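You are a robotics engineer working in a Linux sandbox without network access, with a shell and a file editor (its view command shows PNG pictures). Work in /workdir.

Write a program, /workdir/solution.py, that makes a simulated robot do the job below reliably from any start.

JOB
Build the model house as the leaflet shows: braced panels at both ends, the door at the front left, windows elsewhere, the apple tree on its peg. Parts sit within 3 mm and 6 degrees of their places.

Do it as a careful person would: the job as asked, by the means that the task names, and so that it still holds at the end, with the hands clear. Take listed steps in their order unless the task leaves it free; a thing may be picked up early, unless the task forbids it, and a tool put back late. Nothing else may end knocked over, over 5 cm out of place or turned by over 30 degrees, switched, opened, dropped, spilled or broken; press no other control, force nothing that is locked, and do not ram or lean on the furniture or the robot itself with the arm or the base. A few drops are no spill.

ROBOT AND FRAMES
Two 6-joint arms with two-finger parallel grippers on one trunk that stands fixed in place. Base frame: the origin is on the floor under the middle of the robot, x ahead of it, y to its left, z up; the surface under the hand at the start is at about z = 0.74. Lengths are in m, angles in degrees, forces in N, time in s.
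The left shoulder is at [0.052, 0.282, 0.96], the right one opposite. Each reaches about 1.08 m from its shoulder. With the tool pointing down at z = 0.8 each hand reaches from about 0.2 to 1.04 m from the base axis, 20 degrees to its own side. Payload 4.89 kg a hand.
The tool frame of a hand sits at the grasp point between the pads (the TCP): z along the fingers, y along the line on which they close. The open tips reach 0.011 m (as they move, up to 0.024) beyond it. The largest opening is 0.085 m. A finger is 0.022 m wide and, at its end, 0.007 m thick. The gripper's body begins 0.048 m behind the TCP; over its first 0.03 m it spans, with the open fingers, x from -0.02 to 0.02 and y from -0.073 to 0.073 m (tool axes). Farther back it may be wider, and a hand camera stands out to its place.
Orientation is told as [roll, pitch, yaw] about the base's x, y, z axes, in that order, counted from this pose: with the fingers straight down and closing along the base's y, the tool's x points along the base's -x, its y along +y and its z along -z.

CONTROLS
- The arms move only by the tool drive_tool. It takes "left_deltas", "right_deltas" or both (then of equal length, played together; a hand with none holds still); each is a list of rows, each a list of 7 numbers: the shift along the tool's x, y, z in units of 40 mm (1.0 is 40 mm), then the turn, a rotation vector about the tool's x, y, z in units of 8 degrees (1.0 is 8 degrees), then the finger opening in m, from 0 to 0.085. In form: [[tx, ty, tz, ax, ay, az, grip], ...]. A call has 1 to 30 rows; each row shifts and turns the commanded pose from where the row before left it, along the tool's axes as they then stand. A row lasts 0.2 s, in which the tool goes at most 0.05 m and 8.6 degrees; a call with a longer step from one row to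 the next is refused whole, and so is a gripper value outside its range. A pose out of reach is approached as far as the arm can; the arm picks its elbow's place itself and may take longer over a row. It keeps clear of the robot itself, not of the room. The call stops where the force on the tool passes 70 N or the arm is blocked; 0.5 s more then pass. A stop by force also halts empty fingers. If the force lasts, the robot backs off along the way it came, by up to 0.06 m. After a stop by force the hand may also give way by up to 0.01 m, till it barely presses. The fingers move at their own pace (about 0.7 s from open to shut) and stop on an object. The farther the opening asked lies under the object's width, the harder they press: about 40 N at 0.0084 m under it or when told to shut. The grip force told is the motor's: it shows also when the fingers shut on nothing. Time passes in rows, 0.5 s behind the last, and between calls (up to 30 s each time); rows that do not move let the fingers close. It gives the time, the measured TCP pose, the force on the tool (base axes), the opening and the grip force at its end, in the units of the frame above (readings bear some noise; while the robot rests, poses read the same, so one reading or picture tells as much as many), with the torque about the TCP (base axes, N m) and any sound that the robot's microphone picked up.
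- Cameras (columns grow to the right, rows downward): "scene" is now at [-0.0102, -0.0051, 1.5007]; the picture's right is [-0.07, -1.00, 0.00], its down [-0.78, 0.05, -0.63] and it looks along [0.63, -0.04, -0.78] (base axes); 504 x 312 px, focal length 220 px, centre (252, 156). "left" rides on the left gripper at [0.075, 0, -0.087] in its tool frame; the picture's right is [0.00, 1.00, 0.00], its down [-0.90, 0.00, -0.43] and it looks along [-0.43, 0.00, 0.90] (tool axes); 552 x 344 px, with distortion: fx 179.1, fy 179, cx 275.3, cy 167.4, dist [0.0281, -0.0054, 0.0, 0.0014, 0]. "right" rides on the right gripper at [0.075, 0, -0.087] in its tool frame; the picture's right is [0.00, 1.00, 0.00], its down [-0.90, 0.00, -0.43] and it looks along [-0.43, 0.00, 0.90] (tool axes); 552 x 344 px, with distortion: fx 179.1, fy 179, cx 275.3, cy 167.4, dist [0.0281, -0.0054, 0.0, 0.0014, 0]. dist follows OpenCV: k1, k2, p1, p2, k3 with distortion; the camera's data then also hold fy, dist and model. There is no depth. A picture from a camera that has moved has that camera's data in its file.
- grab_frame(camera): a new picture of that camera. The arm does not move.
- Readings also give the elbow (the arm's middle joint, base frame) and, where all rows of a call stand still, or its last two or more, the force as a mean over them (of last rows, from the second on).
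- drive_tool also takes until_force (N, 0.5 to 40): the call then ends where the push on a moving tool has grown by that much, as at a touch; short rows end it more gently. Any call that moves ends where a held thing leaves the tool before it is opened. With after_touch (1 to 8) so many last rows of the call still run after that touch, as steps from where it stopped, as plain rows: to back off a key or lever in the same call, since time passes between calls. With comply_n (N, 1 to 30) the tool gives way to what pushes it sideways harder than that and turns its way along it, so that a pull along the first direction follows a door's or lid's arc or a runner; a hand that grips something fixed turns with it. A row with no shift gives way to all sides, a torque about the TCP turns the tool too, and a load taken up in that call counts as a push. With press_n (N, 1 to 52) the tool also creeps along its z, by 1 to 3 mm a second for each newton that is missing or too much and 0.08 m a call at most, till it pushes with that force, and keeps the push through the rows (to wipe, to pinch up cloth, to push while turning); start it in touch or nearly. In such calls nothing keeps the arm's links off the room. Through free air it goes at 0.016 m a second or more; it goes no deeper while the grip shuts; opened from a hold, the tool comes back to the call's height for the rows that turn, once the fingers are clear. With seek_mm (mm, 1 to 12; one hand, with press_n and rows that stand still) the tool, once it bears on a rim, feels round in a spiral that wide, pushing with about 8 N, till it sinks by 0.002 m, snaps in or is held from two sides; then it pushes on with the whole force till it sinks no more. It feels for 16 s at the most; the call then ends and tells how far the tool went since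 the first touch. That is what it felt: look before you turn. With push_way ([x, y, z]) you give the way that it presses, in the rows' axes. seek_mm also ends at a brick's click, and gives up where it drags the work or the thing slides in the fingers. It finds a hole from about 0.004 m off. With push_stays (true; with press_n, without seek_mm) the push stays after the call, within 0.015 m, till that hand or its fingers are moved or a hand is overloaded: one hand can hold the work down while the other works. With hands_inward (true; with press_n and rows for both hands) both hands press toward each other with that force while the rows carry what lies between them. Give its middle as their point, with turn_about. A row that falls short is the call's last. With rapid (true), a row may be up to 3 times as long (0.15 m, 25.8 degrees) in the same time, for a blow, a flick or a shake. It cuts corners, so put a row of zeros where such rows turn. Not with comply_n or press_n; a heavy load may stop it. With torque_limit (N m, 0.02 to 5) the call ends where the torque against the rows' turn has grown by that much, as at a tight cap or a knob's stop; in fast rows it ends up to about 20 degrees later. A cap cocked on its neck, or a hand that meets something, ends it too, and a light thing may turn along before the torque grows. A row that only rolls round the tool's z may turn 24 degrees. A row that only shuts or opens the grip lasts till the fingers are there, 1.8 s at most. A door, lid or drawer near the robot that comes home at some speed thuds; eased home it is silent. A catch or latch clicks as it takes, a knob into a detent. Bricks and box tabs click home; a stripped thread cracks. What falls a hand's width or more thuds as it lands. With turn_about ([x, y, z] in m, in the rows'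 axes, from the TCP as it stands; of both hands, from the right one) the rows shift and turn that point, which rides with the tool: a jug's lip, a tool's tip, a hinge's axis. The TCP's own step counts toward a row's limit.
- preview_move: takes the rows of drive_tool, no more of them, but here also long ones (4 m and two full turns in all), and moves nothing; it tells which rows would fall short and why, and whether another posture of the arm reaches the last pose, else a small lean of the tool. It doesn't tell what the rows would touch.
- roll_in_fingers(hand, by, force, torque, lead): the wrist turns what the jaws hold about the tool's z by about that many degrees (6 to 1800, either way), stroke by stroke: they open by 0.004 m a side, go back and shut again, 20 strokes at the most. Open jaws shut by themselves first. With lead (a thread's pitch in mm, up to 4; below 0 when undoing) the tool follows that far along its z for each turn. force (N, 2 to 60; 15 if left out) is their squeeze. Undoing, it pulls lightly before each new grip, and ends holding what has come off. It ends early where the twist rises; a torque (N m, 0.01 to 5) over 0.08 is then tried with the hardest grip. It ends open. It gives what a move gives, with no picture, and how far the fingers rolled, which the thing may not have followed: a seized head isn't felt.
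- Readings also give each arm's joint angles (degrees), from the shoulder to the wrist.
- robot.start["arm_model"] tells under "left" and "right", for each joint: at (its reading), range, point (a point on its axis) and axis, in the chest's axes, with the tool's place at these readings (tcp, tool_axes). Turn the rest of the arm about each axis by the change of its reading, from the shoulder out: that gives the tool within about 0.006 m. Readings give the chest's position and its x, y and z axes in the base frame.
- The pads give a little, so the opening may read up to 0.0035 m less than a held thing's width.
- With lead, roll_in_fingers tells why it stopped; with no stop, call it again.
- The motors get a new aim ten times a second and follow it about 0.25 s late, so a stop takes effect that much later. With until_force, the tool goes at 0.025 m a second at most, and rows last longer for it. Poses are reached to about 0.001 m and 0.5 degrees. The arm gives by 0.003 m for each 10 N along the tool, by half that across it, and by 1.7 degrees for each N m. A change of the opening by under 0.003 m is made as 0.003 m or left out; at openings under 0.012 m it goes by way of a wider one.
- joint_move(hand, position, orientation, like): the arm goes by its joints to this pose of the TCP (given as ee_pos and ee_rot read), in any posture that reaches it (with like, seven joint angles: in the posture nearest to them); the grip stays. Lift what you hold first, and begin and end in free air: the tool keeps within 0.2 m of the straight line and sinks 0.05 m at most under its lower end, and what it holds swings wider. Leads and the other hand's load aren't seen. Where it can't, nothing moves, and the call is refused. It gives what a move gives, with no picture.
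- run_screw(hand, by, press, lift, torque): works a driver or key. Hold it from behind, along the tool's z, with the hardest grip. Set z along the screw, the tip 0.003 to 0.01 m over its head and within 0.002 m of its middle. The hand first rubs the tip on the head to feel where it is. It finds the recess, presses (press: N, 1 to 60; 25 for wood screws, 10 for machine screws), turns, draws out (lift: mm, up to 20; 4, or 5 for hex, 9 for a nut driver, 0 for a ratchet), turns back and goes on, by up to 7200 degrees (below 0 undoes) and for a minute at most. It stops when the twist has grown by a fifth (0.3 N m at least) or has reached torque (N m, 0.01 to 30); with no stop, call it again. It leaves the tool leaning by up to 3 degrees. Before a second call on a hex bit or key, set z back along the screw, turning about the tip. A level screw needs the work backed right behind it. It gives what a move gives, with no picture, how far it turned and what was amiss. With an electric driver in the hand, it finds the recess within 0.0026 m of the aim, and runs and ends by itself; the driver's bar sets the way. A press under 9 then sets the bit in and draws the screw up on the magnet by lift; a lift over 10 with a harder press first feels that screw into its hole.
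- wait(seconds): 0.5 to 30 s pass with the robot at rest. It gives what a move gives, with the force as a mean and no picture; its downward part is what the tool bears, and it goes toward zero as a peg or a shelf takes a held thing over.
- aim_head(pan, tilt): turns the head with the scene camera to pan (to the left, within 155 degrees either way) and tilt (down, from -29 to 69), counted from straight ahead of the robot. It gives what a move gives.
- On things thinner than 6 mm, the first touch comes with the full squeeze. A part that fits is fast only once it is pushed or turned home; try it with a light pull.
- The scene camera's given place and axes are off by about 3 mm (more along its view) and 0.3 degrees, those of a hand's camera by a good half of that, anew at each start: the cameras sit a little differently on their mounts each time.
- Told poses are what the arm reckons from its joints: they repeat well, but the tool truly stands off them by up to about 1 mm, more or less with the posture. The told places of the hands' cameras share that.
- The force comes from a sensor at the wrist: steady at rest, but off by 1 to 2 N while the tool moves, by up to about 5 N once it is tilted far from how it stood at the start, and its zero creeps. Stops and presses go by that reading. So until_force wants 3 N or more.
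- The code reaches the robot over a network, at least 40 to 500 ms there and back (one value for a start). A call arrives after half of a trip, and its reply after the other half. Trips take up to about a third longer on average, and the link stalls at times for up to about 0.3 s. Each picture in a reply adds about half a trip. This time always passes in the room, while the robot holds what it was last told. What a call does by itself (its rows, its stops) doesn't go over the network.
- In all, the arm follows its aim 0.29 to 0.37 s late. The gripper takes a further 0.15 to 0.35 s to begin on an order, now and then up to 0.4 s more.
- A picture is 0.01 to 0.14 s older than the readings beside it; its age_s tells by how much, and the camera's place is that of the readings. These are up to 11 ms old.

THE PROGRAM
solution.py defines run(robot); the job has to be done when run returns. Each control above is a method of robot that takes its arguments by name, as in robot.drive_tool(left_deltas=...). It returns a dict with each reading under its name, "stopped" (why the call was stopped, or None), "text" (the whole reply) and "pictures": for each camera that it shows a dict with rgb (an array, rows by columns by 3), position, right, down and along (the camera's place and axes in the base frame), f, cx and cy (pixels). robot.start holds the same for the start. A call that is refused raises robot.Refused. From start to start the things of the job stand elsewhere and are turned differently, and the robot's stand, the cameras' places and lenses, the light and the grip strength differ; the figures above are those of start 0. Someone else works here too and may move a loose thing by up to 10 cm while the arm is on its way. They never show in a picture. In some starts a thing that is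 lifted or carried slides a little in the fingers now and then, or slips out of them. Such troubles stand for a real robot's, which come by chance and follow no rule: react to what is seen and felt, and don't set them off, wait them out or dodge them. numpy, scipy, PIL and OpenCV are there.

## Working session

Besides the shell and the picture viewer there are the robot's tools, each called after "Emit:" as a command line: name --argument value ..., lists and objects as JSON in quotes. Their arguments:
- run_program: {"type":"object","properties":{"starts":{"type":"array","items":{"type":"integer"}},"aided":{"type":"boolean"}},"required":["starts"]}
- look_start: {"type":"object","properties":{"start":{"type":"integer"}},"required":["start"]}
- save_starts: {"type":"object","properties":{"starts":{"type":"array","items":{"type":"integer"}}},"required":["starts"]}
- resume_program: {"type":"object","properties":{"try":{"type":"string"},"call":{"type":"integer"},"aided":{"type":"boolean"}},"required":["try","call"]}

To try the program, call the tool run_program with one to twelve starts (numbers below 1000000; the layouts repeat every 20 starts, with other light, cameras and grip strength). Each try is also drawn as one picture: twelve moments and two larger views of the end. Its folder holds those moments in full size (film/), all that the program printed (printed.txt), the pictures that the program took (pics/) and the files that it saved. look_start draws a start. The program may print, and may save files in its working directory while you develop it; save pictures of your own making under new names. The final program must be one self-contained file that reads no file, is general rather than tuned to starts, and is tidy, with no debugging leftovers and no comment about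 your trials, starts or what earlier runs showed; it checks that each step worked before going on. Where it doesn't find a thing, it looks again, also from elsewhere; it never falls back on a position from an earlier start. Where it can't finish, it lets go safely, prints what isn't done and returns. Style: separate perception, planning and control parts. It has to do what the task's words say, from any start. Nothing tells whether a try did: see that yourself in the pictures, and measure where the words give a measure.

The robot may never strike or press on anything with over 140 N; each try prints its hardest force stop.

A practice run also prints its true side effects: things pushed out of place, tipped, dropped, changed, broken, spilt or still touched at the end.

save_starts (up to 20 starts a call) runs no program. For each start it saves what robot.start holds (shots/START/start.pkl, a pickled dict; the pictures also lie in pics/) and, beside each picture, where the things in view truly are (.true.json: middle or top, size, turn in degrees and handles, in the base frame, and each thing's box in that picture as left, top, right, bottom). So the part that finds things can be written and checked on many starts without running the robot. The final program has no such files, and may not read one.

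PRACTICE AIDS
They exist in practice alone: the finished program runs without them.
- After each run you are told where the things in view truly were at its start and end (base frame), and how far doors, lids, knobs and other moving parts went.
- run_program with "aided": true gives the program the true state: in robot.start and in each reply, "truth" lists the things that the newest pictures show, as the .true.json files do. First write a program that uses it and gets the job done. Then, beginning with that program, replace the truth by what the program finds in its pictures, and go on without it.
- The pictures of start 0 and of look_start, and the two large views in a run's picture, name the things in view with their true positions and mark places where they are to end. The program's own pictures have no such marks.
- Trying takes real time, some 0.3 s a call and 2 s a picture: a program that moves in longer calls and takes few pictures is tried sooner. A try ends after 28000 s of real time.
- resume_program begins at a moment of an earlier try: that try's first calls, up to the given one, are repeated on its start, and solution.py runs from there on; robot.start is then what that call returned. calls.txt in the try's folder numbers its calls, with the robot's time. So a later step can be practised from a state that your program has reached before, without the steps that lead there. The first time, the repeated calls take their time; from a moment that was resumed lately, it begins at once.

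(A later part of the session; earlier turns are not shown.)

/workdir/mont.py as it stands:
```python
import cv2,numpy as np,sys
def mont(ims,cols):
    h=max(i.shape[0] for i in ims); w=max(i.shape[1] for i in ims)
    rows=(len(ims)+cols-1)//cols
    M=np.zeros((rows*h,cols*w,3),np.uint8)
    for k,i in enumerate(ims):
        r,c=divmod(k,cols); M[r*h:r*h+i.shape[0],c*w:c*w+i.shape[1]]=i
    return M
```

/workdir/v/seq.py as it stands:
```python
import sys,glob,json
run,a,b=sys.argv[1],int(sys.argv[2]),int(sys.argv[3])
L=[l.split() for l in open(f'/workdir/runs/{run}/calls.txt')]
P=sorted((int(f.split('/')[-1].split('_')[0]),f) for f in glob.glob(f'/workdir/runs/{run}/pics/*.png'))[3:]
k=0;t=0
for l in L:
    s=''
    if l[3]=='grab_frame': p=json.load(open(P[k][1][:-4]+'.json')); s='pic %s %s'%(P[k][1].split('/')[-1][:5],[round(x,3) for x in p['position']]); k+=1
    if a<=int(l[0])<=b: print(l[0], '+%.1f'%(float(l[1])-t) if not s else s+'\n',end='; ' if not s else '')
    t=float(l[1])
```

```bash
cd /workdir && python v/seq.py 042_start7012 60 420 | head -220; cat v/r13.py | head -40; cat v/m13.py
```

```text
60 pic 078_r [0.609, -0.304, 0.986]
61 +5.3; 62 pic 081_r [0.614, -0.512, 0.986]
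63 +4.7; 64 pic 083_r [0.824, -0.508, 0.985]
65 +8.7; 66 +0.9; 67 pic 087_r [0.445, -0.238, 0.956]
68 +5.0; 69 pic 089_r [0.478, -0.397, 0.959]
70 +3.6; 71 +1.0; 72 pic 093_r [0.434, -0.31, 0.954]
73 +1.4; 74 +3.1; 75 +1.3; 76 +2.2; 77 +1.4; 78 pic 099_r [0.445, -0.238, 0.936]
79 +2.3; 80 +1.5; 81 +0.9; 82 pic 104_r [0.444, -0.237, 0.929]
83 +2.1; 84 +1.5; 85 +0.9; 86 pic 108_r [0.444, -0.236, 0.928]
87 +2.0; 88 +1.5; 89 +0.9; 90 pic 113_r [0.444, -0.237, 0.929]
91 +2.1; 92 +1.4; 93 +1.0; 94 pic 117_r [0.444, -0.237, 0.928]
95 +2.0; 96 +1.5; 97 +0.9; 98 pic 121_r [0.441, -0.237, 0.928]
99 +2.0; 100 +1.5; 101 +0.9; 102 pic 126_r [0.442, -0.238, 0.927]
103 +2.1; 104 +1.6; 105 +0.9; 106 pic 130_r [0.442, -0.237, 0.928]
107 +2.1; 108 +1.5; 109 +1.0; 110 pic 134_r [0.443, -0.237, 0.928]
111 +2.0; 112 +1.6; 113 +0.9; 114 pic 139_r [0.444, -0.238, 0.928]
115 +2.1; 116 +1.5; 117 +0.9; 118 pic 143_r [0.442, -0.237, 0.928]
119 +2.1; 120 +1.4; 121 +1.0; 122 pic 147_r [0.444, -0.236, 0.928]
123 +2.0; 124 +1.6; 125 +1.0; 126 pic 152_r [0.441, -0.236, 0.928]
127 +2.0; 128 +1.4; 129 +1.0; 130 pic 156_r [0.441, -0.238, 0.927]
131 +2.0; 132 +1.5; 133 +0.9; 134 pic 160_r [0.441, -0.235, 0.926]
135 +1.8; 136 +1.5; 137 +0.9; 138 pic 165_r [0.44, -0.234, 0.926]
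139 +2.0; 140 +2.2; 141 +1.3; 142 +1.1; 143 pic 170_r [0.438, -0.238, 0.969]
144 +1.8; 145 +2.5; 146 +1.1; 147 pic 174_r [0.445, -0.161, 0.955]
148 +4.4; 149 pic 177_r [0.396, -0.352, 0.959]
150 +3.4; 151 +1.0; 152 pic 180_r [0.413, -0.258, 0.954]
153 +1.3; 154 +3.1; 155 +1.4; 156 +2.7; 157 +2.6; 158 pic 186_r [0.446, -0.161, 0.936]
159 +2.1; 160 +1.7; 161 +1.0; 162 pic 191_r [0.446, -0.161, 0.93]
163 +2.0; 164 +1.5; 165 +0.9; 166 pic 195_r [0.446, -0.162, 0.93]
167 +2.0; 168 +1.5; 169 +0.9; 170 pic 199_r [0.446, -0.162, 0.929]
171 +2.0; 172 +1.7; 173 +0.9; 174 pic 204_r [0.446, -0.161, 0.929]
175 +1.9; 176 +1.5; 177 +1.0; 178 pic 208_r [0.446, -0.161, 0.929]
179 +1.8; 180 +1.6; 181 +1.0; 182 pic 212_r [0.445, -0.162, 0.929]
183 +1.9; 184 +1.5; 185 +0.9; 186 pic 216_r [0.445, -0.161, 0.929]
187 +1.8; 188 +1.5; 189 +0.9; 190 pic 221_r [0.446, -0.161, 0.929]
191 +1.9; 192 +1.6; 193 +0.9; 194 pic 225_r [0.446, -0.162, 0.929]
195 +1.8; 196 +1.5; 197 +1.0; 198 pic 229_r [0.446, -0.162, 0.929]
199 +1.9; 200 +1.6; 201 +0.9; 202 pic 233_r [0.447, -0.161, 0.929]
203 +2.0; 204 +1.5; 205 +0.9; 206 pic 238_r [0.445, -0.161, 0.929]
207 +1.8; 208 +1.5; 209 +0.9; 210 pic 242_r [0.444, -0.162, 0.93]
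211 +2.0; 212 +1.5; 213 +1.0; 214 pic 246_r [0.445, -0.162, 0.928]
215 +1.8; 216 +1.5; 217 +1.0; 218 pic 250_r [0.445, -0.16, 0.929]
219 +1.9; 220 +1.8; 221 +0.9; 222 pic 254_r [0.446, -0.162, 0.928]
223 +2.0; 224 +1.5; 225 +0.9; 226 pic 259_r [0.447, -0.162, 0.928]
227 +1.9; 228 +1.5; 229 +0.9; 230 +2.7; 231 pic 264_r [0.293, -0.151, 0.946]
232 +3.0; 233 +2.9; 234 +1.3; 235 +1.1; 236 +1.1; 237 +5.3; 238 pic 272_r [0.376, -0.04, 1.03]
239 +4.5; 240 pic 274_r [0.26, -0.142, 1.029]
241 +4.9; 242 pic 276_r [0.361, -0.259, 1.029]
243 +4.3; 244 pic 278_r [0.478, -0.157, 1.03]
245 +8.1; 246 +0.9; 247 pic 282_r [0.447, -0.159, 0.961]
248 +5.2; 249 pic 284_r [0.356, -0.076, 0.958]
250 +3.4; 251 +1.0; 252 pic 287_r [0.293, -0.148, 0.954]
253 +1.3; 254 +2.9; 255 +1.6; 256 +2.5; 257 +1.4; 258 pic 293_r [0.446, -0.161, 0.942]
259 +2.1; 260 +1.5; 261 +0.9; 262 pic 298_r [0.447, -0.16, 0.935]
263 +1.7; 264 +1.7; 265 +1.0; 266 pic 302_r [0.447, -0.161, 0.935]
267 +2.1; 268 +1.7; 269 +1.0; 270 pic 306_r [0.446, -0.163, 0.936]
271 +1.9; 272 +1.6; 273 +1.0; 274 pic 310_r [0.446, -0.161, 0.935]
275 +1.9; 276 +1.6; 277 +1.0; 278 pic 314_r [0.446, -0.162, 0.935]
279 +1.9; 280 +1.9; 281 +2.4; 282 +1.7; 283 +1.2; 284 +0.9; 285 pic 322_r [0.446, -0.164, 0.971]
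286 +2.1; 287 +2.5; 288 +1.1; 289 pic 326_r [0.449, -0.086, 0.956]
290 +4.0; 291 pic 328_r [0.518, -0.382, 0.958]
292 +3.6; 293 +1.0; 294 pic 331_r [0.55, -0.292, 0.955]
295 +1.3; 296 +3.1; 297 +1.6; 298 +3.5; 299 +2.8; 300 pic 338_r [0.45, -0.085, 0.935]
301 +2.1; 302 +2.1; 303 +1.5; 304 +1.1; 305 pic 343_r [0.449, -0.087, 0.972]
306 +1.9; 307 +2.4; 308 +0.9; 309 pic 347_r [0.52, -0.239, 0.955]
310 +3.9; 311 +1.0; 312 pic 350_r [0.881, -0.361, 1.039]
313 +3.6; 314 +1.4; 315 pic 353_r [0.878, -0.459, 0.954]
316 +1.3; 317 +3.1; 318 +1.3; 319 +4.2; 320 +1.5; 321 pic 360_r [0.519, -0.241, 0.936]
322 +2.2; 323 +1.5; 324 +1.0; 325 pic 364_r [0.519, -0.242, 0.932]
326 +1.9; 327 +1.5; 328 +1.0; 329 pic 368_r [0.519, -0.241, 0.93]
330 +1.7; 331 +1.5; 332 +0.9; 333 pic 372_r [0.519, -0.241, 0.931]
334 +2.0; 335 +2.2; 336 +1.3; 337 +1.2; 338 pic 377_r [0.519, -0.24, 0.975]
339 +2.1; 340 +2.8; 341 +1.1; 342 pic 382_r [0.52, -0.165, 0.955]
343 +5.2; 344 pic 384_r [0.625, -0.661, 0.957]
345 +3.5; 346 +1.0; 347 pic 387_r [0.608, -0.566, 0.954]
348 +1.2; 349 +3.2; 350 +1.3; 351 +4.8; 352 +3.2; 353 pic 393_r [0.522, -0.165, 0.934]
354 +2.2; 355 +1.5; 356 +1.0; 357 pic 398_r [0.522, -0.164, 0.929]
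358 +1.7; 359 +1.5; 360 +0.9; 361 pic 402_r [0.523, -0.166, 0.929]
362 +2.0; 363 +2.1; 364 +1.4; 365 +1.1; 366 pic 407_r [0.523, -0.165, 0.972]
367 +2.5; 368 +2.9; 369 +1.2; 370 pic 411_r [0.525, -0.089, 0.955]
371 +4.8; 372 pic 413_r [0.839, -0.586, 0.958]
373 +3.7; 374 +0.9; 375 pic 416_r [0.833, -0.488, 0.955]
376 +2.7; 377 +5.3; 378 +1.1; 379 pic 421_r [0.525, -0.089, 0.955]
380 +5.4; 381 +1.0; 382 pic 424_r [0.864, -0.599, 0.958]
383 +3.7; 384 +1.0; 385 pic 427_r [0.815, -0.516, 0.954]
386 +1.2; 387 +3.2; 388 +1.5; 389 +5.6; 390 +2.7; 391 pic 433_r [0.525, -0.088, 0.936]
392 +2.2; 393 +1.5; 394 +1.0; 395 pic 437_r [0.525, -0.089, 0.93]
396 +2.0; 397 +1.5; 398 +0.9; 399 pic 442_r [0.526, -0.09, 0.93]
400 +1.9; 401 +1.6; 402 +0.9; 403 pic 446_r [0.524, -0.088, 0.93]
404 +2.0; 405 +1.5; 406 +0.9; 407 pic 450_r [0.525, -0.088, 0.93]
408 +1.8; 409 +1.6; 410 +0.9; 411 pic 454_r [0.524, -0.088, 0.93]
412 +2.0; 413 +1.6; 414 +0.9; 415 pic 458_r [0.524, -0.089, 0.93]
416 +1.7; 417 +1.7; 418 +1.0; 419 pic 462_r [0.523, -0.088, 0.93]
420 +2.0; from dev import *
import os
RUN='038_start5013'
def pic(n,mounts,w=0.085):
    f=glob.glob(f'/workdir/runs/{RUN}/pics/{n:03d}_*.png')[0]; side='left' if 'left' in f else 'right'
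    return V(f[len('/workdir/runs/'):-4],mounts[side],w)
def pp(p): return 'None' if p is None else '(%.1f %.1f %.1f y%.1f t%.1f)' % (*(p[:3, 3] * 1000), yaw_of(p), tilt_of(p))
def setup():
    sc=Scene(); M={'left':np.eye(4),'right':np.eye(4)}
    if os.path.exists('v/r13.pkl'):
        M,poses,tab=pickle.load(open('v/r13.pkl','rb'))
    else:
        views=[pic(n,M) for n in (4,7,9,12,16,19,21,24)]
        sc.table=find_table(views); sc.search(views,fallen=False)
        for side,ns in (('left',(28,31,33,36,40,43,46)),('right',(54,57,59,62,66,68,71))):
            views=[pic(n,M) for n in ns]
            for v in views: v.expect(sc.backdrop([sc.base]))
            M[side],sc.base.pose=find_mount(sc.base.shape,sc.base.pose,views)
        poses=[t.pose for t in [sc.leaflet,sc.base,sc.rack]+sc.parts]; tab=(sc.table.pose,sc.table.shape.high)
        pickle.dump((M,poses,tab),open('v/r13.pkl','wb'))
    for t,q in zip([sc.leaflet,sc.base,sc.rack]+sc.parts,poses): t.pose=q
    sc.table=Thing(Shape([box(*(2000*tab[1][:2]),(-30,0),TABLE)]),tab[0])
    sc.racked={}
    for seat,p in zip(SEATS[:17],sc.parts): p.pose=sc.base.pose@seat.pose; sc.seated[seat]=p
    return sc,M
def trace():
    o=Scene.follow
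    def follow(self,th,views,*a,**k):
        b=th.pose; r=o(self,th,views,*a,**k); print('  follow',th.kind.name,r,pp(b),'->',pp(th.pose),np.array(judge(th.shape,th.pose,views,new=False,patches=1500)),'e%.2f'%edge_share(th.shape,th.pose,views)); return r
    Scene.follow=follow
    f=Scene.forget
    def forget(self,th): print('  forget',th.kind.name); f(self,th)
    Scene.forget=forget
    l=Scene.locate
    def locate(self,th,views,fallen): r=l(self,th,views,fallen); print('  locate',th.kind.name,r,pp(th.pose)); return r
    Scene.locate=locate
if __name__=='__main__':
    sc,M=setup(); trace(); print('base',pp(sc.base.pose))
    ch=min((p for p in sc.loose() if p.kind is CHIMNEY),key=lambda p:np.linalg.norm(p.middle()-sc.base.middle())); roof=sc.parts[15]
    print('494'); v=[pic(494,M)]; sc.follow(sc.base,v); sc.follow(roof,v)
import cv2,glob,sys
from mont import mont
run=sys.argv[1]; out=sys.argv[2]; cols=int(sys.argv[3]); ims=[]
for n in sys.argv[4:]:
    f=glob.glob(f'/workdir/runs/{run}/pics/{int(n):03d}_*.png')[0]; im=cv2.imread(f); cv2.putText(im,n,(5,20),0,.7,(0,0,255),2); ims.append(im)
cv2.imwrite(out,mont(ims,cols))
```

```bash
cd /workdir && cat src/b_kit.py | head -200
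```

```text
# =============================================================================
# The kit and the robot's hand
# =============================================================================

TABLE_Z = 0.74
(TABLE, TIMBER, PLASTER, WOOD, THATCH, GREEN, STONE, SLATE, BRICK, BLUE, PURPLE,
 BLACK, PAPER, UNKNOWN) = range(14)

COLUMNS, ROWS = (-76, 0, 76), (-38, 38)
RACK_COLUMNS, RACK_ROWS, RACK_FLOOR = (-45, 45), (-50, 0, 50), 6
TREE_PEG = (128, -52)


def base_shape():
    peg = lathe([(3.4, 17), (3.4, 27.5), (1.9, 30)], WOOD, TREE_PEG)
    plinth = slotted((192, 116), (17, 30), COLUMNS, ROWS, (23, 23), STONE)
    return Shape([box((-115, 150), 160, (0, 17), SLATE), peg] + plinth)


def rack_shape():
    top = slotted((180, 131.6), (RACK_FLOOR, 15.5), RACK_COLUMNS, RACK_ROWS, (64.6, 15), WOOD)
    return Shape([box(180, 131.6, (0, RACK_FLOOR), WOOD)] + top)


def leaflet_shape():
    board = prism((-210, 210), [(-95, 0), (-91, 0), (59, 261), (56, 263)], PAPER)
    prop = prism((-125, 125), [(83, 0), (86, 0), (-3, 150), (-6, 150)], PAPER)
    return Shape([board, prop, box(420, 190, (0, 3), PAPER)], spacing=0.015)


def post_shape():
    sides = (-10.9, -3.25), (3.25, 10.9)
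    ribs = [box(x, y, (12, 78), TIMBER) for x in sides for y in sides]
    pin = lathe([(3.6, 78), (3.6, 82), (2, 85)], WOOD)
    return Shape([box(21.8, 21.8, (0, 12), TIMBER), box(12, 12, (12, 78), TIMBER), pin] + ribs)


def panel_shape(pattern):
    tongues = [box(x, 4.4, (0, 65.3), WOOD) for x in ((-30.4, -26.2), (26.2, 30.4))]
    beams = [box(52, 14, z, TIMBER) for z in ((0.2, 4.5), (61, 65.1))]
    return Shape([box(52.4, 10.6, (0, 65.3), PLASTER)] + tongues, beams + pattern)


def braced_shape():
    corners = [(-24.5, 4), (-19.5, 4), (24.5, 62), (19.5, 62)]
    return panel_shape([Solid([(s * x, y, z) for x, z in corners for y in (-7, 7)], TIMBER) for s in (-1, 1)])


def window_shape():
    studs = [box(around(x, 4), 14, (4, 21), TIMBER) for x in (-12, 12)]
    return panel_shape(studs + [box(52, 14, (21, 25), TIMBER), box(48, 14, (25, 53), GREEN),
                                box(22, 14, (25, 53), SLATE)])


def door_shape():
    return panel_shape([box(39, 14, (0.2, 55.5), TIMBER), box(30, 14, (0.2, 51), BLUE)])


def loft_shape():
    rims = []
    for side in (-76, 76):
        rims += [box(around(side + x, 4.6), 110, (7.5, 12.6), TIMBER) for x in (-10, 10)]
        rims += [box(around(side, 15.4), around(y, 5), (7.5, 12.6), TIMBER) for y in (-52.5, 52.5)]
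    return Shape([box(180, 110, (0, 7.5), TIMBER), box(59.4, 15.8, (7.5, 24.8), WOOD)] + rims)


def gable_shape():
    studs = [box(16, around(y, 3.6), (0.2, 57 - abs(y)), TIMBER) for y in (-32, -16, 0, 16, 32)]
    outline = [(-49, 0), (49, 0), (49, 11.6), (0, 60.6), (-49, 11.6)]
    return Shape([prism((-6.3, 6.3), outline, PLASTER)], studs + [box(16, 92, (10, 13.6), TIMBER)])


def roof_shape():
    slopes = [prism((-102.5, 102.5), [(s * 74.2, 0), (s * 61.4, 0), (0, 61.6), (0, 74.3)], THATCH) for s in (-1, 1)]
    gussets = [prism(around(x, 6), [(-33, 30), (33, 30), (0, 63)], TIMBER) for x in (-89, 89)]
    pegs = [box(around(x, 6.6), 6.6, (84.5, 94), WOOD) for x in (-78, 78)]
    pegs += [lathe([(2.9, 84.5), (2.9, 91.5)], WOOD, (x, 0)) for x in (-32.2, 32.2)]
    return Shape(slopes + gussets + [box(205, 17.8, (65, 84.5), THATCH)] + pegs)


def ridge_shape():
    flowers = [ball((x, 0, 20.6), 4.4, PURPLE) for x in (-47, -18, -6, 6, 18, 47)]
    return Shape([box(109.6, 16.2, (0, 12), GREEN)] + flowers, spacing=0.003)


def chimney_shape():
    pot = lathe([(5, 34.3), (5, 41.3)], BRICK)
    return Shape([box(22, 22, (0, 31), BRICK), box(24.5, 24.5, (31, 34.3), STONE), pot], spacing=0.003)


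def tree_shape():
    stem = [lathe([(14.2, 0), (14.2, 3)], TIMBER, sides=18), lathe([(7.9, 3), (7.9, 35)], TIMBER)]
    return Shape(stem + [ball((0, 0, 51.7), 21.1, GREEN, rings=11, sides=20)])


class Kind:
    """A sort of thing. It looks the same in so many turns about its upright axis (folds).

    Each jaw is a way to pinch it: the closing direction, the width, and points to aim at.
    """

    def __init__(self, name, shape, folds, jaws=()):
        self.name, self.shape, self.folds = name, shape, folds
        self.jaws = [(unit(np.array(way, float)), width * MM, np.array(aims, float) * MM)
                     for way, width, aims in jaws]


X, Y, Z = np.eye(3)
POST_AIMS = [(0, 0, z) for z in (52, 64, 38, 22)]
PANEL_JAWS = [(Y, 12, [(0, 0, 47), (0, 0, 18), (-14, 0, 32), (14, 0, 32)]),
              (X, 61, [(0, 0, z) for z in (48, 32, 16)]),
              (Z, 65.6, [(x, 0, 32.7) for x in (-12, 0, 12)])]

BASE = Kind("base", base_shape(), 1)
RACK = Kind("rack", rack_shape(), 2)
LEAFLET = Kind("leaflet", leaflet_shape(), 1)
POST = Kind("post", post_shape(), 4, [(X, 22, POST_AIMS), (Y, 22, POST_AIMS)])
BRACED = Kind("braced panel", braced_shape(), 2, PANEL_JAWS)
WINDOW = Kind("window panel", window_shape(), 2, PANEL_JAWS)
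DOOR = Kind("door panel", door_shape(), 2, PANEL_JAWS)
LOFT = Kind("loft floor", loft_shape(), 2, [
    (Y, 16, [(0, 0, 20)]), (X, 59.6, [(0, 0, 20)]),
    (Z, 7.7, [(x, y, 3.8) for x in (-45, 0, 45) for y in (-42, 42)])])
GABLE = Kind("gable", gable_shape(), 2, [
    (X, 14, [(0, 0, 36), (0, -18, 24), (0, 18, 24), (0, 0, 14)]), (Z, 60.6, [(0, 0, 30.3)]),
    (Y + Z, 77.5, [(0, -21.6, 27.4)]), (Z - Y, 77.5, [(0, 21.6, 27.4)])])
ROOF = Kind("roof", roof_shape(), 2, [(Y, 18, [(x, 0, 78) for x in (0, -15, 15)])] + [
    (s * Y + Z, 9, [(0, s * 54, 13.9), (-88, s * 50, 17.9), (88, s * 50, 17.9)]) for s in (-1, 1)])
RIDGE = Kind("ridge strip", ridge_shape(), 2, [
    (Y, 16, [(x, 0, 8.6) for x in (0, -32, 32, -44, 44)]), (Z, 25, [(x, 0, 12.5) for x in (0, -12, 12)])])
CHIMNEY = Kind("chimney", chimney_shape(), 4, [(X, 24.5, [(0, 0, 27)]), (Y, 24.5, [(0, 0, 27)]),
                                               (Z, 41.3, [(0, 0, 20.6)])])
TREE = Kind("apple tree", tree_shape(), 12, [(turn(Z, a) @ X, 41.4, [(0, 0, 51.7)]) for a in range(0, 180, 30)])
PANELS = (BRACED, WINDOW, DOOR)


class Seat:
    """A part's place in the base's frame, the seats that hold it, and how deep it slides into them."""

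    def __init__(self, kind, x, y, z, entry, on=(), yaw=0):
        self.kind, self.entry, self.on = kind, entry * MM, list(on)
        self.pose = upright(x * MM, y * MM, z * MM, yaw)


def leaflet_steps():
    """All seats in the leaflet's order. The front is the side of the tree's peg, toward -y."""
    left, middle, right = COLUMNS
    front, back = ROWS
    posts = {(x, y): Seat(POST, x, y, 18, 12) for y in (back, front) for x in COLUMNS}
    walls = [Seat(BRACED, x, 0, 30, 66, [posts[x, front], posts[x, back]], yaw=90) for x in (left, right)]
    for kind, x, y in ((WINDOW, left, back), (WINDOW, right, back), (WINDOW, right, front), (DOOR, left, front)):
        walls.append(Seat(kind, x / 2, y, 30, 66, [posts[x, y], posts[middle, y]]))
    loft = Seat(LOFT, 0, 0, 96, 7, posts.values())
    gables = [Seat(GABLE, x, 0, 104, 5, [loft]) for x in (left, right)]
    roof = Seat(ROOF, 0, 0, 103, 32, gables)
    top = [Seat(RIDGE, 0, 0, 187.5, 7, [roof])] + [Seat(CHIMNEY, x, 0, 187.5, 9.5, [roof]) for x in (-78, 78)]
    return [*posts.values(), *walls, loft, *gables, roof, *top, Seat(TREE, *TREE_PEG, 18, 12)]


SEATS = leaflet_steps()
SLOTS = [upright(x * MM, y * MM, RACK_FLOOR * MM) for x in RACK_COLUMNS for y in RACK_ROWS]


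def finger_tip(opening):
    """How far the pads reach beyond the tool's point, in millimetres."""
    return min(24.0, 11.0 + np.sqrt(57.15 ** 2 - (opening / MM / 2 - 5.2) ** 2) - 43.3)


@functools.cache
def hand_shape(opening):
    """The gripper up to the wrist, in the tool's frame."""
    half, tip = opening / MM / 2, finger_tip(opening)
    knuckle = 62 + 11 * opening / 0.085
    solids = [box(40, 75, (-80, -48), BLACK), lathe([(40, -78), (40, -200)], BLACK)]
    for s in (-1, 1):
        pad = [(half, tip), (half + 7, tip), (half + 8, tip - 38), (half, tip - 38)]
        link = [(half + 7, tip - 18), (half + 29, tip - 46), (half + 7, tip - 48)]
        inner = [(half + 2, tip - 38), (half + 16, tip - 46), (22, -85), (8, -78)]
        outer = [(half + 29, tip - 40), (half + 18, tip - 46), (knuckle, -78), (30, -100)]
        solids += [prism((-w, w), [(s * y, z) for y, z in outline], BLACK)
                   for w, outline in ((11, pad), (9, link), (20, inner), (12, outer))]
    return Shape(solids, spacing=0.006)


CAMERA_AT = np.array([0.075, 0.0, -0.087])
CAMERA_HOUSING = Shape([box((35, 97), 36, (-122, -74), BLACK)], spacing=0.006)
```

```bash
cd /workdir && PYTHONPATH=$PYTHONPATH:. python v/m13.py 042_start7012 v/a.png 3 99 165 186 259 293 314 && python v/seq.py 042_start7012 0 60
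```

```text
1 +5.5; 2 +2.2; 3 pic 004_r [0.438, -0.42, 1.177]
4 +3.4; 5 pic 007_r [0.712, -0.45, 1.173]
6 +3.8; 7 pic 009_r [0.652, -0.099, 1.173]
8 +3.1; 9 pic 012_r [0.437, -0.1, 1.177]
10 +5.8; 11 +0.9; 12 +3.9; 13 pic 017_l [0.439, 0.42, 1.176]
14 +3.3; 15 pic 020_l [0.713, 0.448, 1.173]
16 +3.8; 17 pic 022_l [0.653, 0.099, 1.173]
18 +3.1; 19 pic 025_l [0.438, 0.099, 1.176]
20 +32.8; 21 +1.1; 22 pic 029_l [0.606, -0.154, 0.96]
23 +4.1; 24 pic 032_l [0.563, -0.106, 0.96]
25 +4.1; 26 pic 034_l [0.518, -0.147, 0.96]
27 +4.0; 28 pic 037_l [0.558, -0.194, 0.96]
29 +6.9; 30 +2.1; 31 pic 041_l [0.681, -0.044, 1.01]
32 +5.1; 33 pic 044_l [0.455, -0.032, 1.009]
34 +5.1; 35 pic 046_l [0.441, -0.255, 1.009]
36 +7.6; 37 +2.1; 38 +1.0; 39 +6.8; 40 +1.5; 41 +1.0; 42 pic 055_r [0.573, -0.107, 0.96]
43 +4.1; 44 pic 058_r [0.517, -0.136, 0.961]
45 +4.1; 46 pic 060_r [0.549, -0.191, 0.961]
47 +4.1; 48 pic 063_r [0.602, -0.162, 0.961]
49 +7.0; 50 +2.1; 51 pic 067_r [0.484, -0.008, 1.008]
52 +5.5; 53 pic 069_r [0.421, -0.225, 1.01]
54 +5.1; 55 pic 072_r [0.636, -0.288, 1.01]
56 +7.6; 57 +2.8; 58 pic 076_r [0.82, -0.298, 0.986]
59 +4.9; 60 pic 078_r [0.609, -0.304, 0.986]
```

View /workdir/v/a.png

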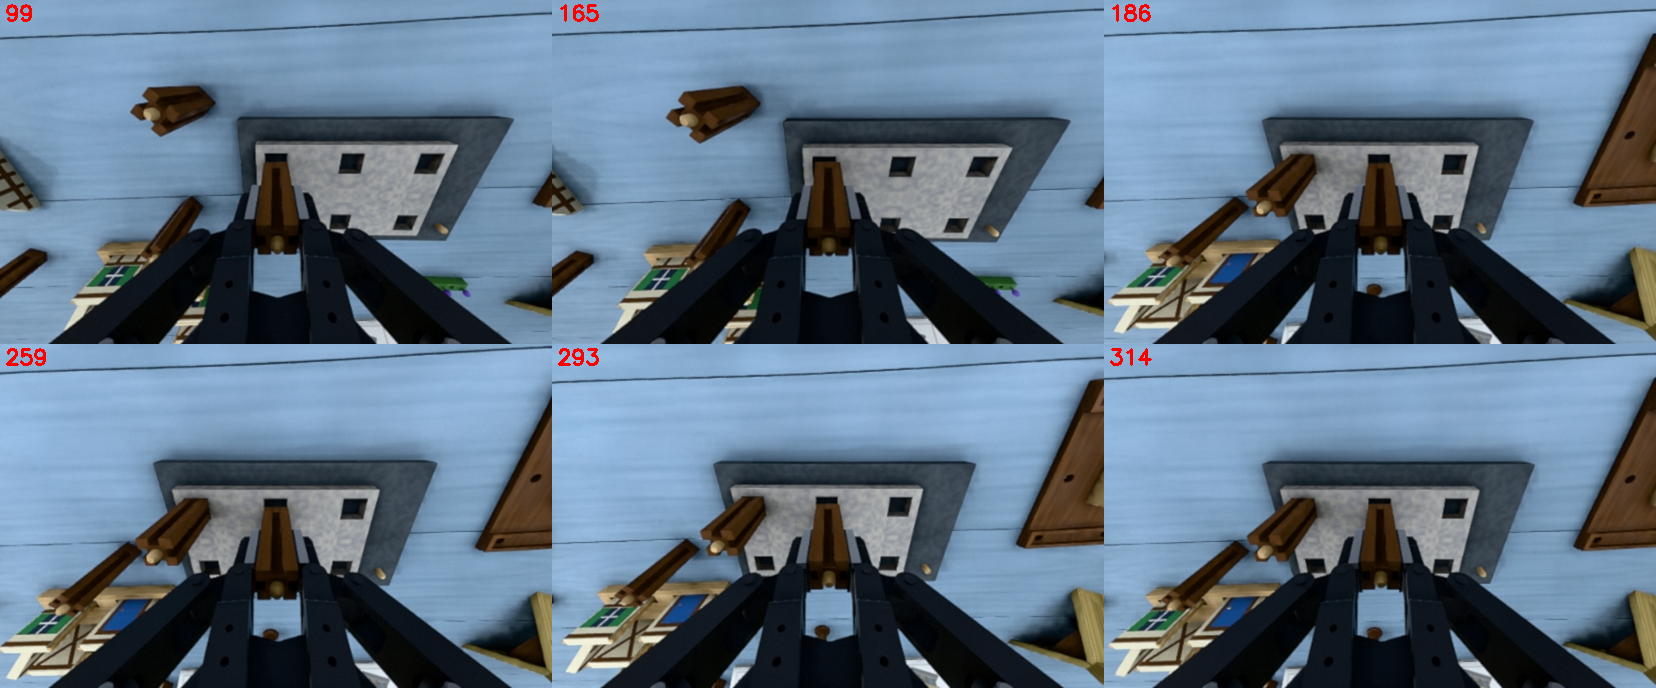

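```bash
cd /workdir && cat dev.py | head -60; cat src/c_perception.py | sed -n 1,420p
```

```text
import glob,json,pickle,time,sys
FILES=sorted(glob.glob('/workdir/src/[a-y]*.py'),key=lambda f:(f.split('/')[-1][0],f.split('/')[-1][1]!='_',f))
for _f in FILES: exec(compile(open(_f).read(),_f,'exec'))
from mont import mont
View.project=lambda self,points: self.pixels(carry(inverse(self.pose),points))
np.set_printoptions(precision=2,suppress=True,linewidth=170)
def loadpic(base):
    p=json.load(open(base+'.json')); p['rgb']=cv2.imread(base+'.png')[:,:,::-1]; return p
_a=unit(np.array([-0.43,0,0.903])); CAMT=frame(np.array([[0,1,0],np.cross(_a,[0,1,0]),_a]).T,(0.075,0,-0.087))
def overlay(view,items,scale=3,crop=None,dots=True):
    im=cv2.resize(np.clip(view.rgb,0,255).astype(np.uint8)[:,:,::-1],None,fx=scale,fy=scale,interpolation=cv2.INTER_CUBIC)
    for shape,pose in items:
        placed=inverse(view.pose)@pose
        pts,n,found,w=trace_edges(view,shape,placed,1.5)
        px=view.pixels(carry(placed,pts))
        for p,f,ww,nn in zip(px,found,w,n):
            c=(0,255,0) if ww>0 and abs((p-f)@nn)<0.7 else (0,0,255)
            if dots: cv2.circle(im,tuple(np.rint(((p+.5)*scale-.5)*16).astype(int)),12,c,-1,cv2.LINE_AA,4)
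    if crop:
        c=np.mean([view.project(carry(p,s.middle)) for s,p in items],0)
        x,y=np.clip(c-crop/2,0,view.size-crop).astype(int); im=im[y*scale:(y+crop)*scale,x*scale:(x+crop)*scale]
    return im
def V(path,mount=np.eye(4),w=None):
    p=loadpic('/workdir/runs/'+path); v=View(p,mount,[]); v.w=p.get('w',0.085) if w is None else w; v.p=p
    v.own=[Thing(hand_at(v.w),v.told@inverse(CAMT))]; return v
PAL=np.array([(220,170,130),(20,50,100),(170,235,250),(90,170,230),(40,160,170),(40,170,40),(170,170,190),(80,70,60),(40,70,200),(200,80,0),(200,50,160),(0,0,0),(255,255,255),(128,0,128)],np.uint8)
def truth(s,cam='scene'): return json.load(open(f'/workdir/shots/{s%20}/pics/000_{cam}.true.json'))['things']

class FakeRobot:
    def __init__(s,n=0): s.start=pickle.load(open(f'/workdir/shots/{n%20}/start.pkl','rb'))
def restore(run,n,B=None):
    """builder state and view of picture n of a run"""
    d=glob.glob(f'/workdir/runs/{run}*')[0]; p=pickle.load(open(f'{d}/p{n:03d}.pkl','rb')); p['rgb']=cv2.imread(f'{d}/p{n:03d}.png')[:,:,::-1]; st=p['state']
    arms=st['arms']; i=0 if p['side']=='right' else 1
    v=View(p,arms[i][2],[Thing(hand_at(a[1]),a[0]) for a in (arms[i],arms[1-i])]); v.state=st; v.arm=i
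    if B is not None:
        s=B.scene
        for t,q in zip([s.leaflet,s.base,s.rack]+s.parts,st['poses']): t.pose=q
        if st['table']: s.table=Thing(Shape([box(*(2000*st['table'][1][:2]),(-30,0),TABLE)]),st['table'][0])
        s.seated={SEATS[k]:s.parts[j] for k,j in st['seated'].items()}; s.racked={k:s.parts[j] for k,j in st['racked'].items()}
        for a,(pose,w,m,h,l) in zip(B.hands.arms,arms): a.pose,a.width,a.mount,a.hold,a.load=pose,w,m,h,(None if l is None else s.parts[l])
    return v


# =============================================================================
# Perception
# =============================================================================

GAMMA = 1.9
DOUBT = 2.5
MEASURING_RANGE = 0.4
BURNT_OUT = np.log(248 + 8)
COLOUR_GRID = ((-3.0, 0.1, 40), (-1.1, 0.03, 100), (-2.1, 0.03, 110))


class Thing:
    """A shape at a pose in the base frame."""

    def __init__(self, shape, pose, kind=None):
        self.shape, self.pose, self.kind = shape, pose, kind

    def middle(self):
        return carry(self.pose, self.shape.middle)


class View:
    """One picture with its camera, and what the known things should look like in it."""

    _rays = {}

    def __init__(self, picture, mount, own):
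        self.rgb = np.asarray(picture["rgb"], np.float32)
        self.light = (self.rgb / 255) ** np.float32(GAMMA)
        self.size = np.array(self.rgb.shape[1::-1])
        self.focal = np.array([picture["f"], picture.get("fy", picture["f"])], float)
        self.centre = np.array([picture["cx"], picture["cy"]], float)
        self.lens = np.array(picture.get("dist", np.zeros(5)), float)
        axes = np.array([picture[key] for key in ("right", "down", "along")], float).T
        self.told = frame(Rotation.from_matrix(axes).as_matrix(), picture["position"])
        self.pose = self.told @ mount
        self.own = own
        self.likeness = colour_likeness(self.rgb)
        self.best = self.likeness.max(-1)
        self.lenient = (self.likeness + cv2.dilate(self.likeness, np.ones((3, 3), np.uint8))) / 2
        self.depth = self.label = self._bar = None

    def pixels(self, points):
        """Pixels of points that are given in the camera's frame."""
        depth = np.maximum(points[..., 2], 0.002)
        x, y = np.clip(points[..., 0] / depth, -2, 2), np.clip(points[..., 1] / depth, -2, 2)
        k1, k2, p1, p2, k3 = self.lens
        r = x * x + y * y
        gain = 1 + r * (k1 + r * (k2 + r * k3))
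        bent = (x * gain + 2 * p1 * x * y + p2 * (r + 2 * x * x), y * gain + 2 * p2 * x * y + p1 * (r + 2 * y * y))
        return np.stack(bent, -1) * self.focal + self.centre

    def rays(self):
        """The ray of every pixel in the camera's frame, of unit depth."""
        key = (*self.size, *self.focal, *self.centre, *self.lens)
        if key not in View._rays:
            grid = np.dstack(np.meshgrid(*map(np.arange, self.size))).astype(float)
            rays = np.dstack([(grid - self.centre) / self.focal, np.ones(grid.shape[:2])])
            for _ in range(8):
                rays[..., :2] += (grid - self.pixels(rays)) / self.focal
            View._rays[key] = rays.astype(np.float32)
        return View._rays[key]

    def inside(self, pixels, margin=0):
        return np.all((pixels >= margin) & (pixels <= self.size - 1 - margin), axis=-1)

    def cells(self, pixels):
        """Row and column of the nearest pixels, for indexing."""
        index = np.clip(np.rint(pixels).astype(int), 0, self.size - 1)
        return index[..., 1], index[..., 0]

    def sample(self, pixels):
        return cv2.remap(self.light, pixels.astype(np.float32), None, cv2.INTER_CUBIC,
                         borderMode=cv2.BORDER_REPLICATE)

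    def expect(self, things):
        """Draws the depth and material that the given things and the robot itself should show."""
        self.depth = np.full(self.rgb.shape[:2], 3, np.float32)
        self.label = np.full(self.rgb.shape[:2], UNKNOWN, np.uint8)
        for thing in list(things) + self.own:
            self.draw(thing)
        return self

    def draw(self, thing):
        self._bar = None
        placed = inverse(self.pose) @ thing.pose
        origin, back = inverse(placed)[:3, 3], placed[:3, :3].astype(np.float32)
        for solid in thing.shape.solids:
            corners = carry(placed, solid.points)
            if corners[:, 2].max() < 0.01:
                continue
            pixels = self.pixels(corners)
            margin = 3 + 0.05 * np.ptp(pixels, axis=0).max()
            low = np.maximum(pixels.min(0) - margin, 0).astype(int)
            high = np.minimum(pixels.max(0) + margin + 1, self.size).astype(int)
            if np.any(high <= low):
                continue
            window = np.s_[low[1]:high[1], low[0]:high[0]]
            local = self.rays()[window] @ back
            way = solid.hit(origin, local)
            nearer = way < self.depth[window]
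            self.depth[window][nearer] = way[nearer]
            self.label[window][nearer] = thing.shape.painted(
                origin + local[nearer] * way[nearer, None], solid.material)

    def bar(self):
        """The likeness that a material must beat at each pixel to count as something new there."""
        if self._bar is None:
            self._bar = self.best - DOUBT
            for shift in ((0, 0), (2, 0), (-2, 0), (0, 2), (0, -2)):
                label = np.roll(self.label, shift, (0, 1))
                known = np.take_along_axis(self.likeness, label[..., None], 2)[..., 0]
                self._bar = np.maximum(self._bar, np.where(label >= PAPER, self.best, known))
        return self._bar


def colour_features(logs):
    """Brightness and two hues, from the logarithms of red, green and blue."""
    red, green, blue = np.moveaxis(logs, -1, 0)
    return np.stack([(red + green + blue) / 3, red - green, blue - green], -1)


def table_colour(logs):
    """The colour features of the table top in a picture; all other colours are told relative to them."""
    red, green, blue = np.moveaxis(logs, -1, 0)
    table = (blue - red > 0.12) & (blue - red < 0.8) & (blue - green < 0.3) & (green > 4.3) & (blue < BURNT_OUT)
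    return np.median(colour_features(logs[table]), axis=0) if table.sum() > 200 else np.float32([5.05, -0.17, 0.11])


@functools.cache
def colour_table():
    """Log-likelihood of every material on a grid of colour features."""
    axes = [np.float32(low + step * np.arange(count)) for low, step, count in COLOUR_GRID]
    table = np.full([len(a) for a in axes] + [UNKNOWN + 1], -6, np.float32)
    for material, tones in COLOURS.items():
        density = np.exp(-6)
        for share, mean, spread in tones:
            far = sum(((a - m) / s) ** 2 for a, m, s in zip(np.ix_(*axes), mean, spread))
            density = density + 0.07 * share / np.prod(spread) * (1 + far / 6) ** -4.5
        table[..., material] = np.log(density)
    return table


def colour_likeness(rgb):
    """Log-likelihood of every pixel's colour under every material; a burnt-out channel may truly be brighter."""
    logs = np.log(cv2.GaussianBlur(rgb, (0, 0), 0.6) + 8)
    low, step, count = np.float32(COLOUR_GRID).T
    low = low + table_colour(logs[::3, ::3])

    def look_up(values):
        cells = np.clip((colour_features(values) - low) / step + 0.5, 0, count - 1).astype(int)
        return colour_table()[cells[..., 0], cells[..., 1], cells[..., 2]]

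    likeness, glare = look_up(logs), logs.max(-1) > BURNT_OUT
    burnt = logs[glare]
    likeness[glare] = functools.reduce(np.maximum, (
        look_up(burnt + (burnt > BURNT_OUT) * np.float32(excess))
        for excess in itertools.product((0, 0.06, 0.12, 0.18, 0.24), (0, 0.06, 0.12, 0.18), (0, 0.06))))
    return likeness


def trace_edges(view, shape, placed, reach):
    """Finds the shape's visible edges in the picture, near where the pose (camera frame) puts them.

    Gives the edge points, their normals and found places in the picture, and their weights;
    a weight of zero marks an edge that should show but doesn't.
    """
    points, along, one, two = shape.outline
    eye = inverse(placed)[:3, 3]
    sight = unit(eye - points)
    facing_one, facing_two = np.sum(one * sight, 1), np.sum(two * sight, 1)
    front, back = np.maximum(facing_one, facing_two), np.minimum(facing_one, facing_two)
    sharp = np.sum(one * two, 1) < 0.5
    rise = (inverse(placed) @ inverse(view.pose))[:3, 2]
    shade = (one - two) @ rise
    rim = (front > 0) & (back <= 0)
    crease = sharp & (back > 0.2) & (np.abs(shade) > 0.6)
    in_camera = carry(placed, points)
    pixels = view.pixels(in_camera)
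    keep = (rim | crease) & view.inside(pixels, reach + 4) & (in_camera[:, 2] > 0.02)
    keep &= np.abs(np.sum(along * sight, 1)) < 0.95
    keep[keep] = shape.hit(eye, points[keep] - eye, 0.1 * MM)[0] > 0.995
    points, along, one, two, sight, pixels, rim, shade, depth = (
        a[keep] for a in (points, along, one, two, sight, pixels, rim, shade, in_camera[:, 2]))
    if not len(points):
        return points, pixels, pixels, np.zeros(0)

    across = unit(np.cross(along, sight))
    outward = np.where(rim, np.sum(across * (one + two), 1), -np.sum(across * (one - two), 1) * shade)
    across *= np.sign(outward)[:, None] * (depth / view.focal[0])[:, None]
    tangent = unit(view.pixels(carry(placed, points + MM * along)) - pixels)
    normal = tangent[:, ::-1] * (1, -1)
    normal *= np.sign(np.sum(normal * (view.pixels(carry(placed, points + across)) - pixels), 1))[:, None]

    materials, clear = [], np.ones(len(points), bool)
    for side in (-1.2, 1.2):
        way, own = shape.hit(eye, points + side * across - eye)
        cell = view.cells(pixels + side * normal)
        materials.append(np.where(way * depth < view.depth[cell] + MM, own, view.label[cell]))
        clear &= view.depth[view.cells(pixels + 2 * side * normal)] > depth - 0.006
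    inner, outer = materials
    alike = inner == outer
    clear &= (view.depth[view.cells(pixels)] > depth - 0.002) & ~(alike & rim)
    points, pixels, normal, tangent, inner, outer, alike = (
        a[clear] for a in (points, pixels, normal, tangent, inner, outer, alike))
    if not len(points):
        return points, pixels, pixels, np.zeros(0)

    steps = np.arange(-reach - 2, reach + 2.1, 0.5)
    line = pixels[:, None] + steps[:, None] * normal[:, None]
    colours = sum(view.sample(line + s * tangent[:, None]) for s in (-0.6, 0.6)) / 2
    slope = colours[:, 2:] - colours[:, :-2]
    strength = np.linalg.norm(slope, axis=2)[:, 2:-2]
    contrast = 116 * strength / (np.abs(colours.mean(2))[:, 3:-3] + 0.01) ** (1 - 1 / GAMMA)
    rows, columns = view.cells(line)
    likeness = view.likeness
    lead = likeness[rows, columns, inner[:, None]] - likeness[rows, columns, outer[:, None]]
    fits = np.clip((lead[:, :-6] - lead[:, 6:]) / 3, 0, 1)
    fits = np.where(alike[:, None], np.where(slope.sum(2)[:, 2:-2] < 0, 1, 0.6), fits)
    peak = (strength[:, 1:-1] >= strength[:, :-2]) & (strength[:, 1:-1] > strength[:, 2:])
    offsets = steps[4:-4]
    merit = peak * fits[:, 1:-1] * np.minimum(contrast[:, 1:-1], 40) * np.exp(-0.5 * (offsets / reach) ** 2)
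    best, index = merit.argmax(1), np.arange(len(points))
    before, top, after = (strength[index, best + k] for k in range(3))
    found = offsets[best] + 0.25 * (before - after) / np.minimum(before - 2 * top + after, -1e-6)
    weight = np.clip((merit[index, best] - 3) / 20, 0, 1) * np.where(alike, 0.4, 1)
    return points, normal, pixels + found[:, None] * normal, weight


def match_edges(shape, views, place, spread, reaches):
    """Finds the values with which place(values), the shape's pose in each camera, fits the edges.

    spread is how far each value is expected to lie from zero.
    """
    spread = np.asarray(spread, float)
    scaled = np.zeros(len(spread))
    for reach in reaches:
        traces = [trace_edges(v, shape, p, reach) for v, p in zip(views, place(scaled * spread))]
        weight = np.concatenate([t[3] for t in traces])

        def misses(values):
            return np.concatenate([np.sum(normal * (view.pixels(carry(placed, points)) - found), 1)
                                   for view, placed, (points, normal, found, _)
                                   in zip(views, place(values * spread), traces)])

        miss = misses(scaled)
        slopes = np.array([(misses(scaled + 0.01 * e) - miss) / 0.01 for e in np.eye(len(spread))]).T
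        step = np.zeros(len(spread))
        for scale in (0.6, 0.4, 0.3, 0.25, 0.25):
            trust = weight / (1 + ((miss + slopes @ step) / (scale * reach)) ** 2) ** 2 / 0.5 ** 2
            normal_matrix = slopes.T @ (trust[:, None] * slopes) + np.eye(len(spread))
            step = -np.linalg.solve(normal_matrix, slopes.T @ (trust * miss) + scaled)
        scaled += step
    return scaled * spread


def refine(shape, pose, views, spread, axes=np.eye(3), pivot=None, reaches=(3, 2, 1.5)):
    """The pose that fits the pictures' edges; spread bounds shift and turn along the given axes."""
    pivot = carry(pose, shape.middle) if pivot is None else pivot
    cameras = [inverse(view.pose) for view in views]
    free = np.flatnonzero(spread)

    def moved(values):
        step = np.zeros(6)
        step[free] = values
        return nudged(pose, np.concatenate([axes @ step[:3], axes @ step[3:]]), pivot)

    def place(values):
        placed = moved(values)
        return [camera @ placed for camera in cameras]

    return moved(match_edges(shape, views, place, np.asarray(spread)[free], reaches))


def edge_share(shape, pose, views):
    """The share of the shape's visible edges that the pictures show right where the pose puts them.

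    Edges of all directions have the same say, however short they are.
    """
    shown, expected = np.eye(2), 2 * np.eye(2)
    for view in views:
        placed = inverse(view.pose) @ pose
        points, normal, found, weight = trace_edges(view, shape, placed, 1.5)
        hits = (weight > 0) & (np.abs(np.sum(normal * (view.pixels(carry(placed, points)) - found), 1)) < 0.8)
        shown, expected = shown + normal[hits].T @ normal[hits], expected + normal.T @ normal
    return np.trace(np.linalg.solve(expected, shown)) / 2
```

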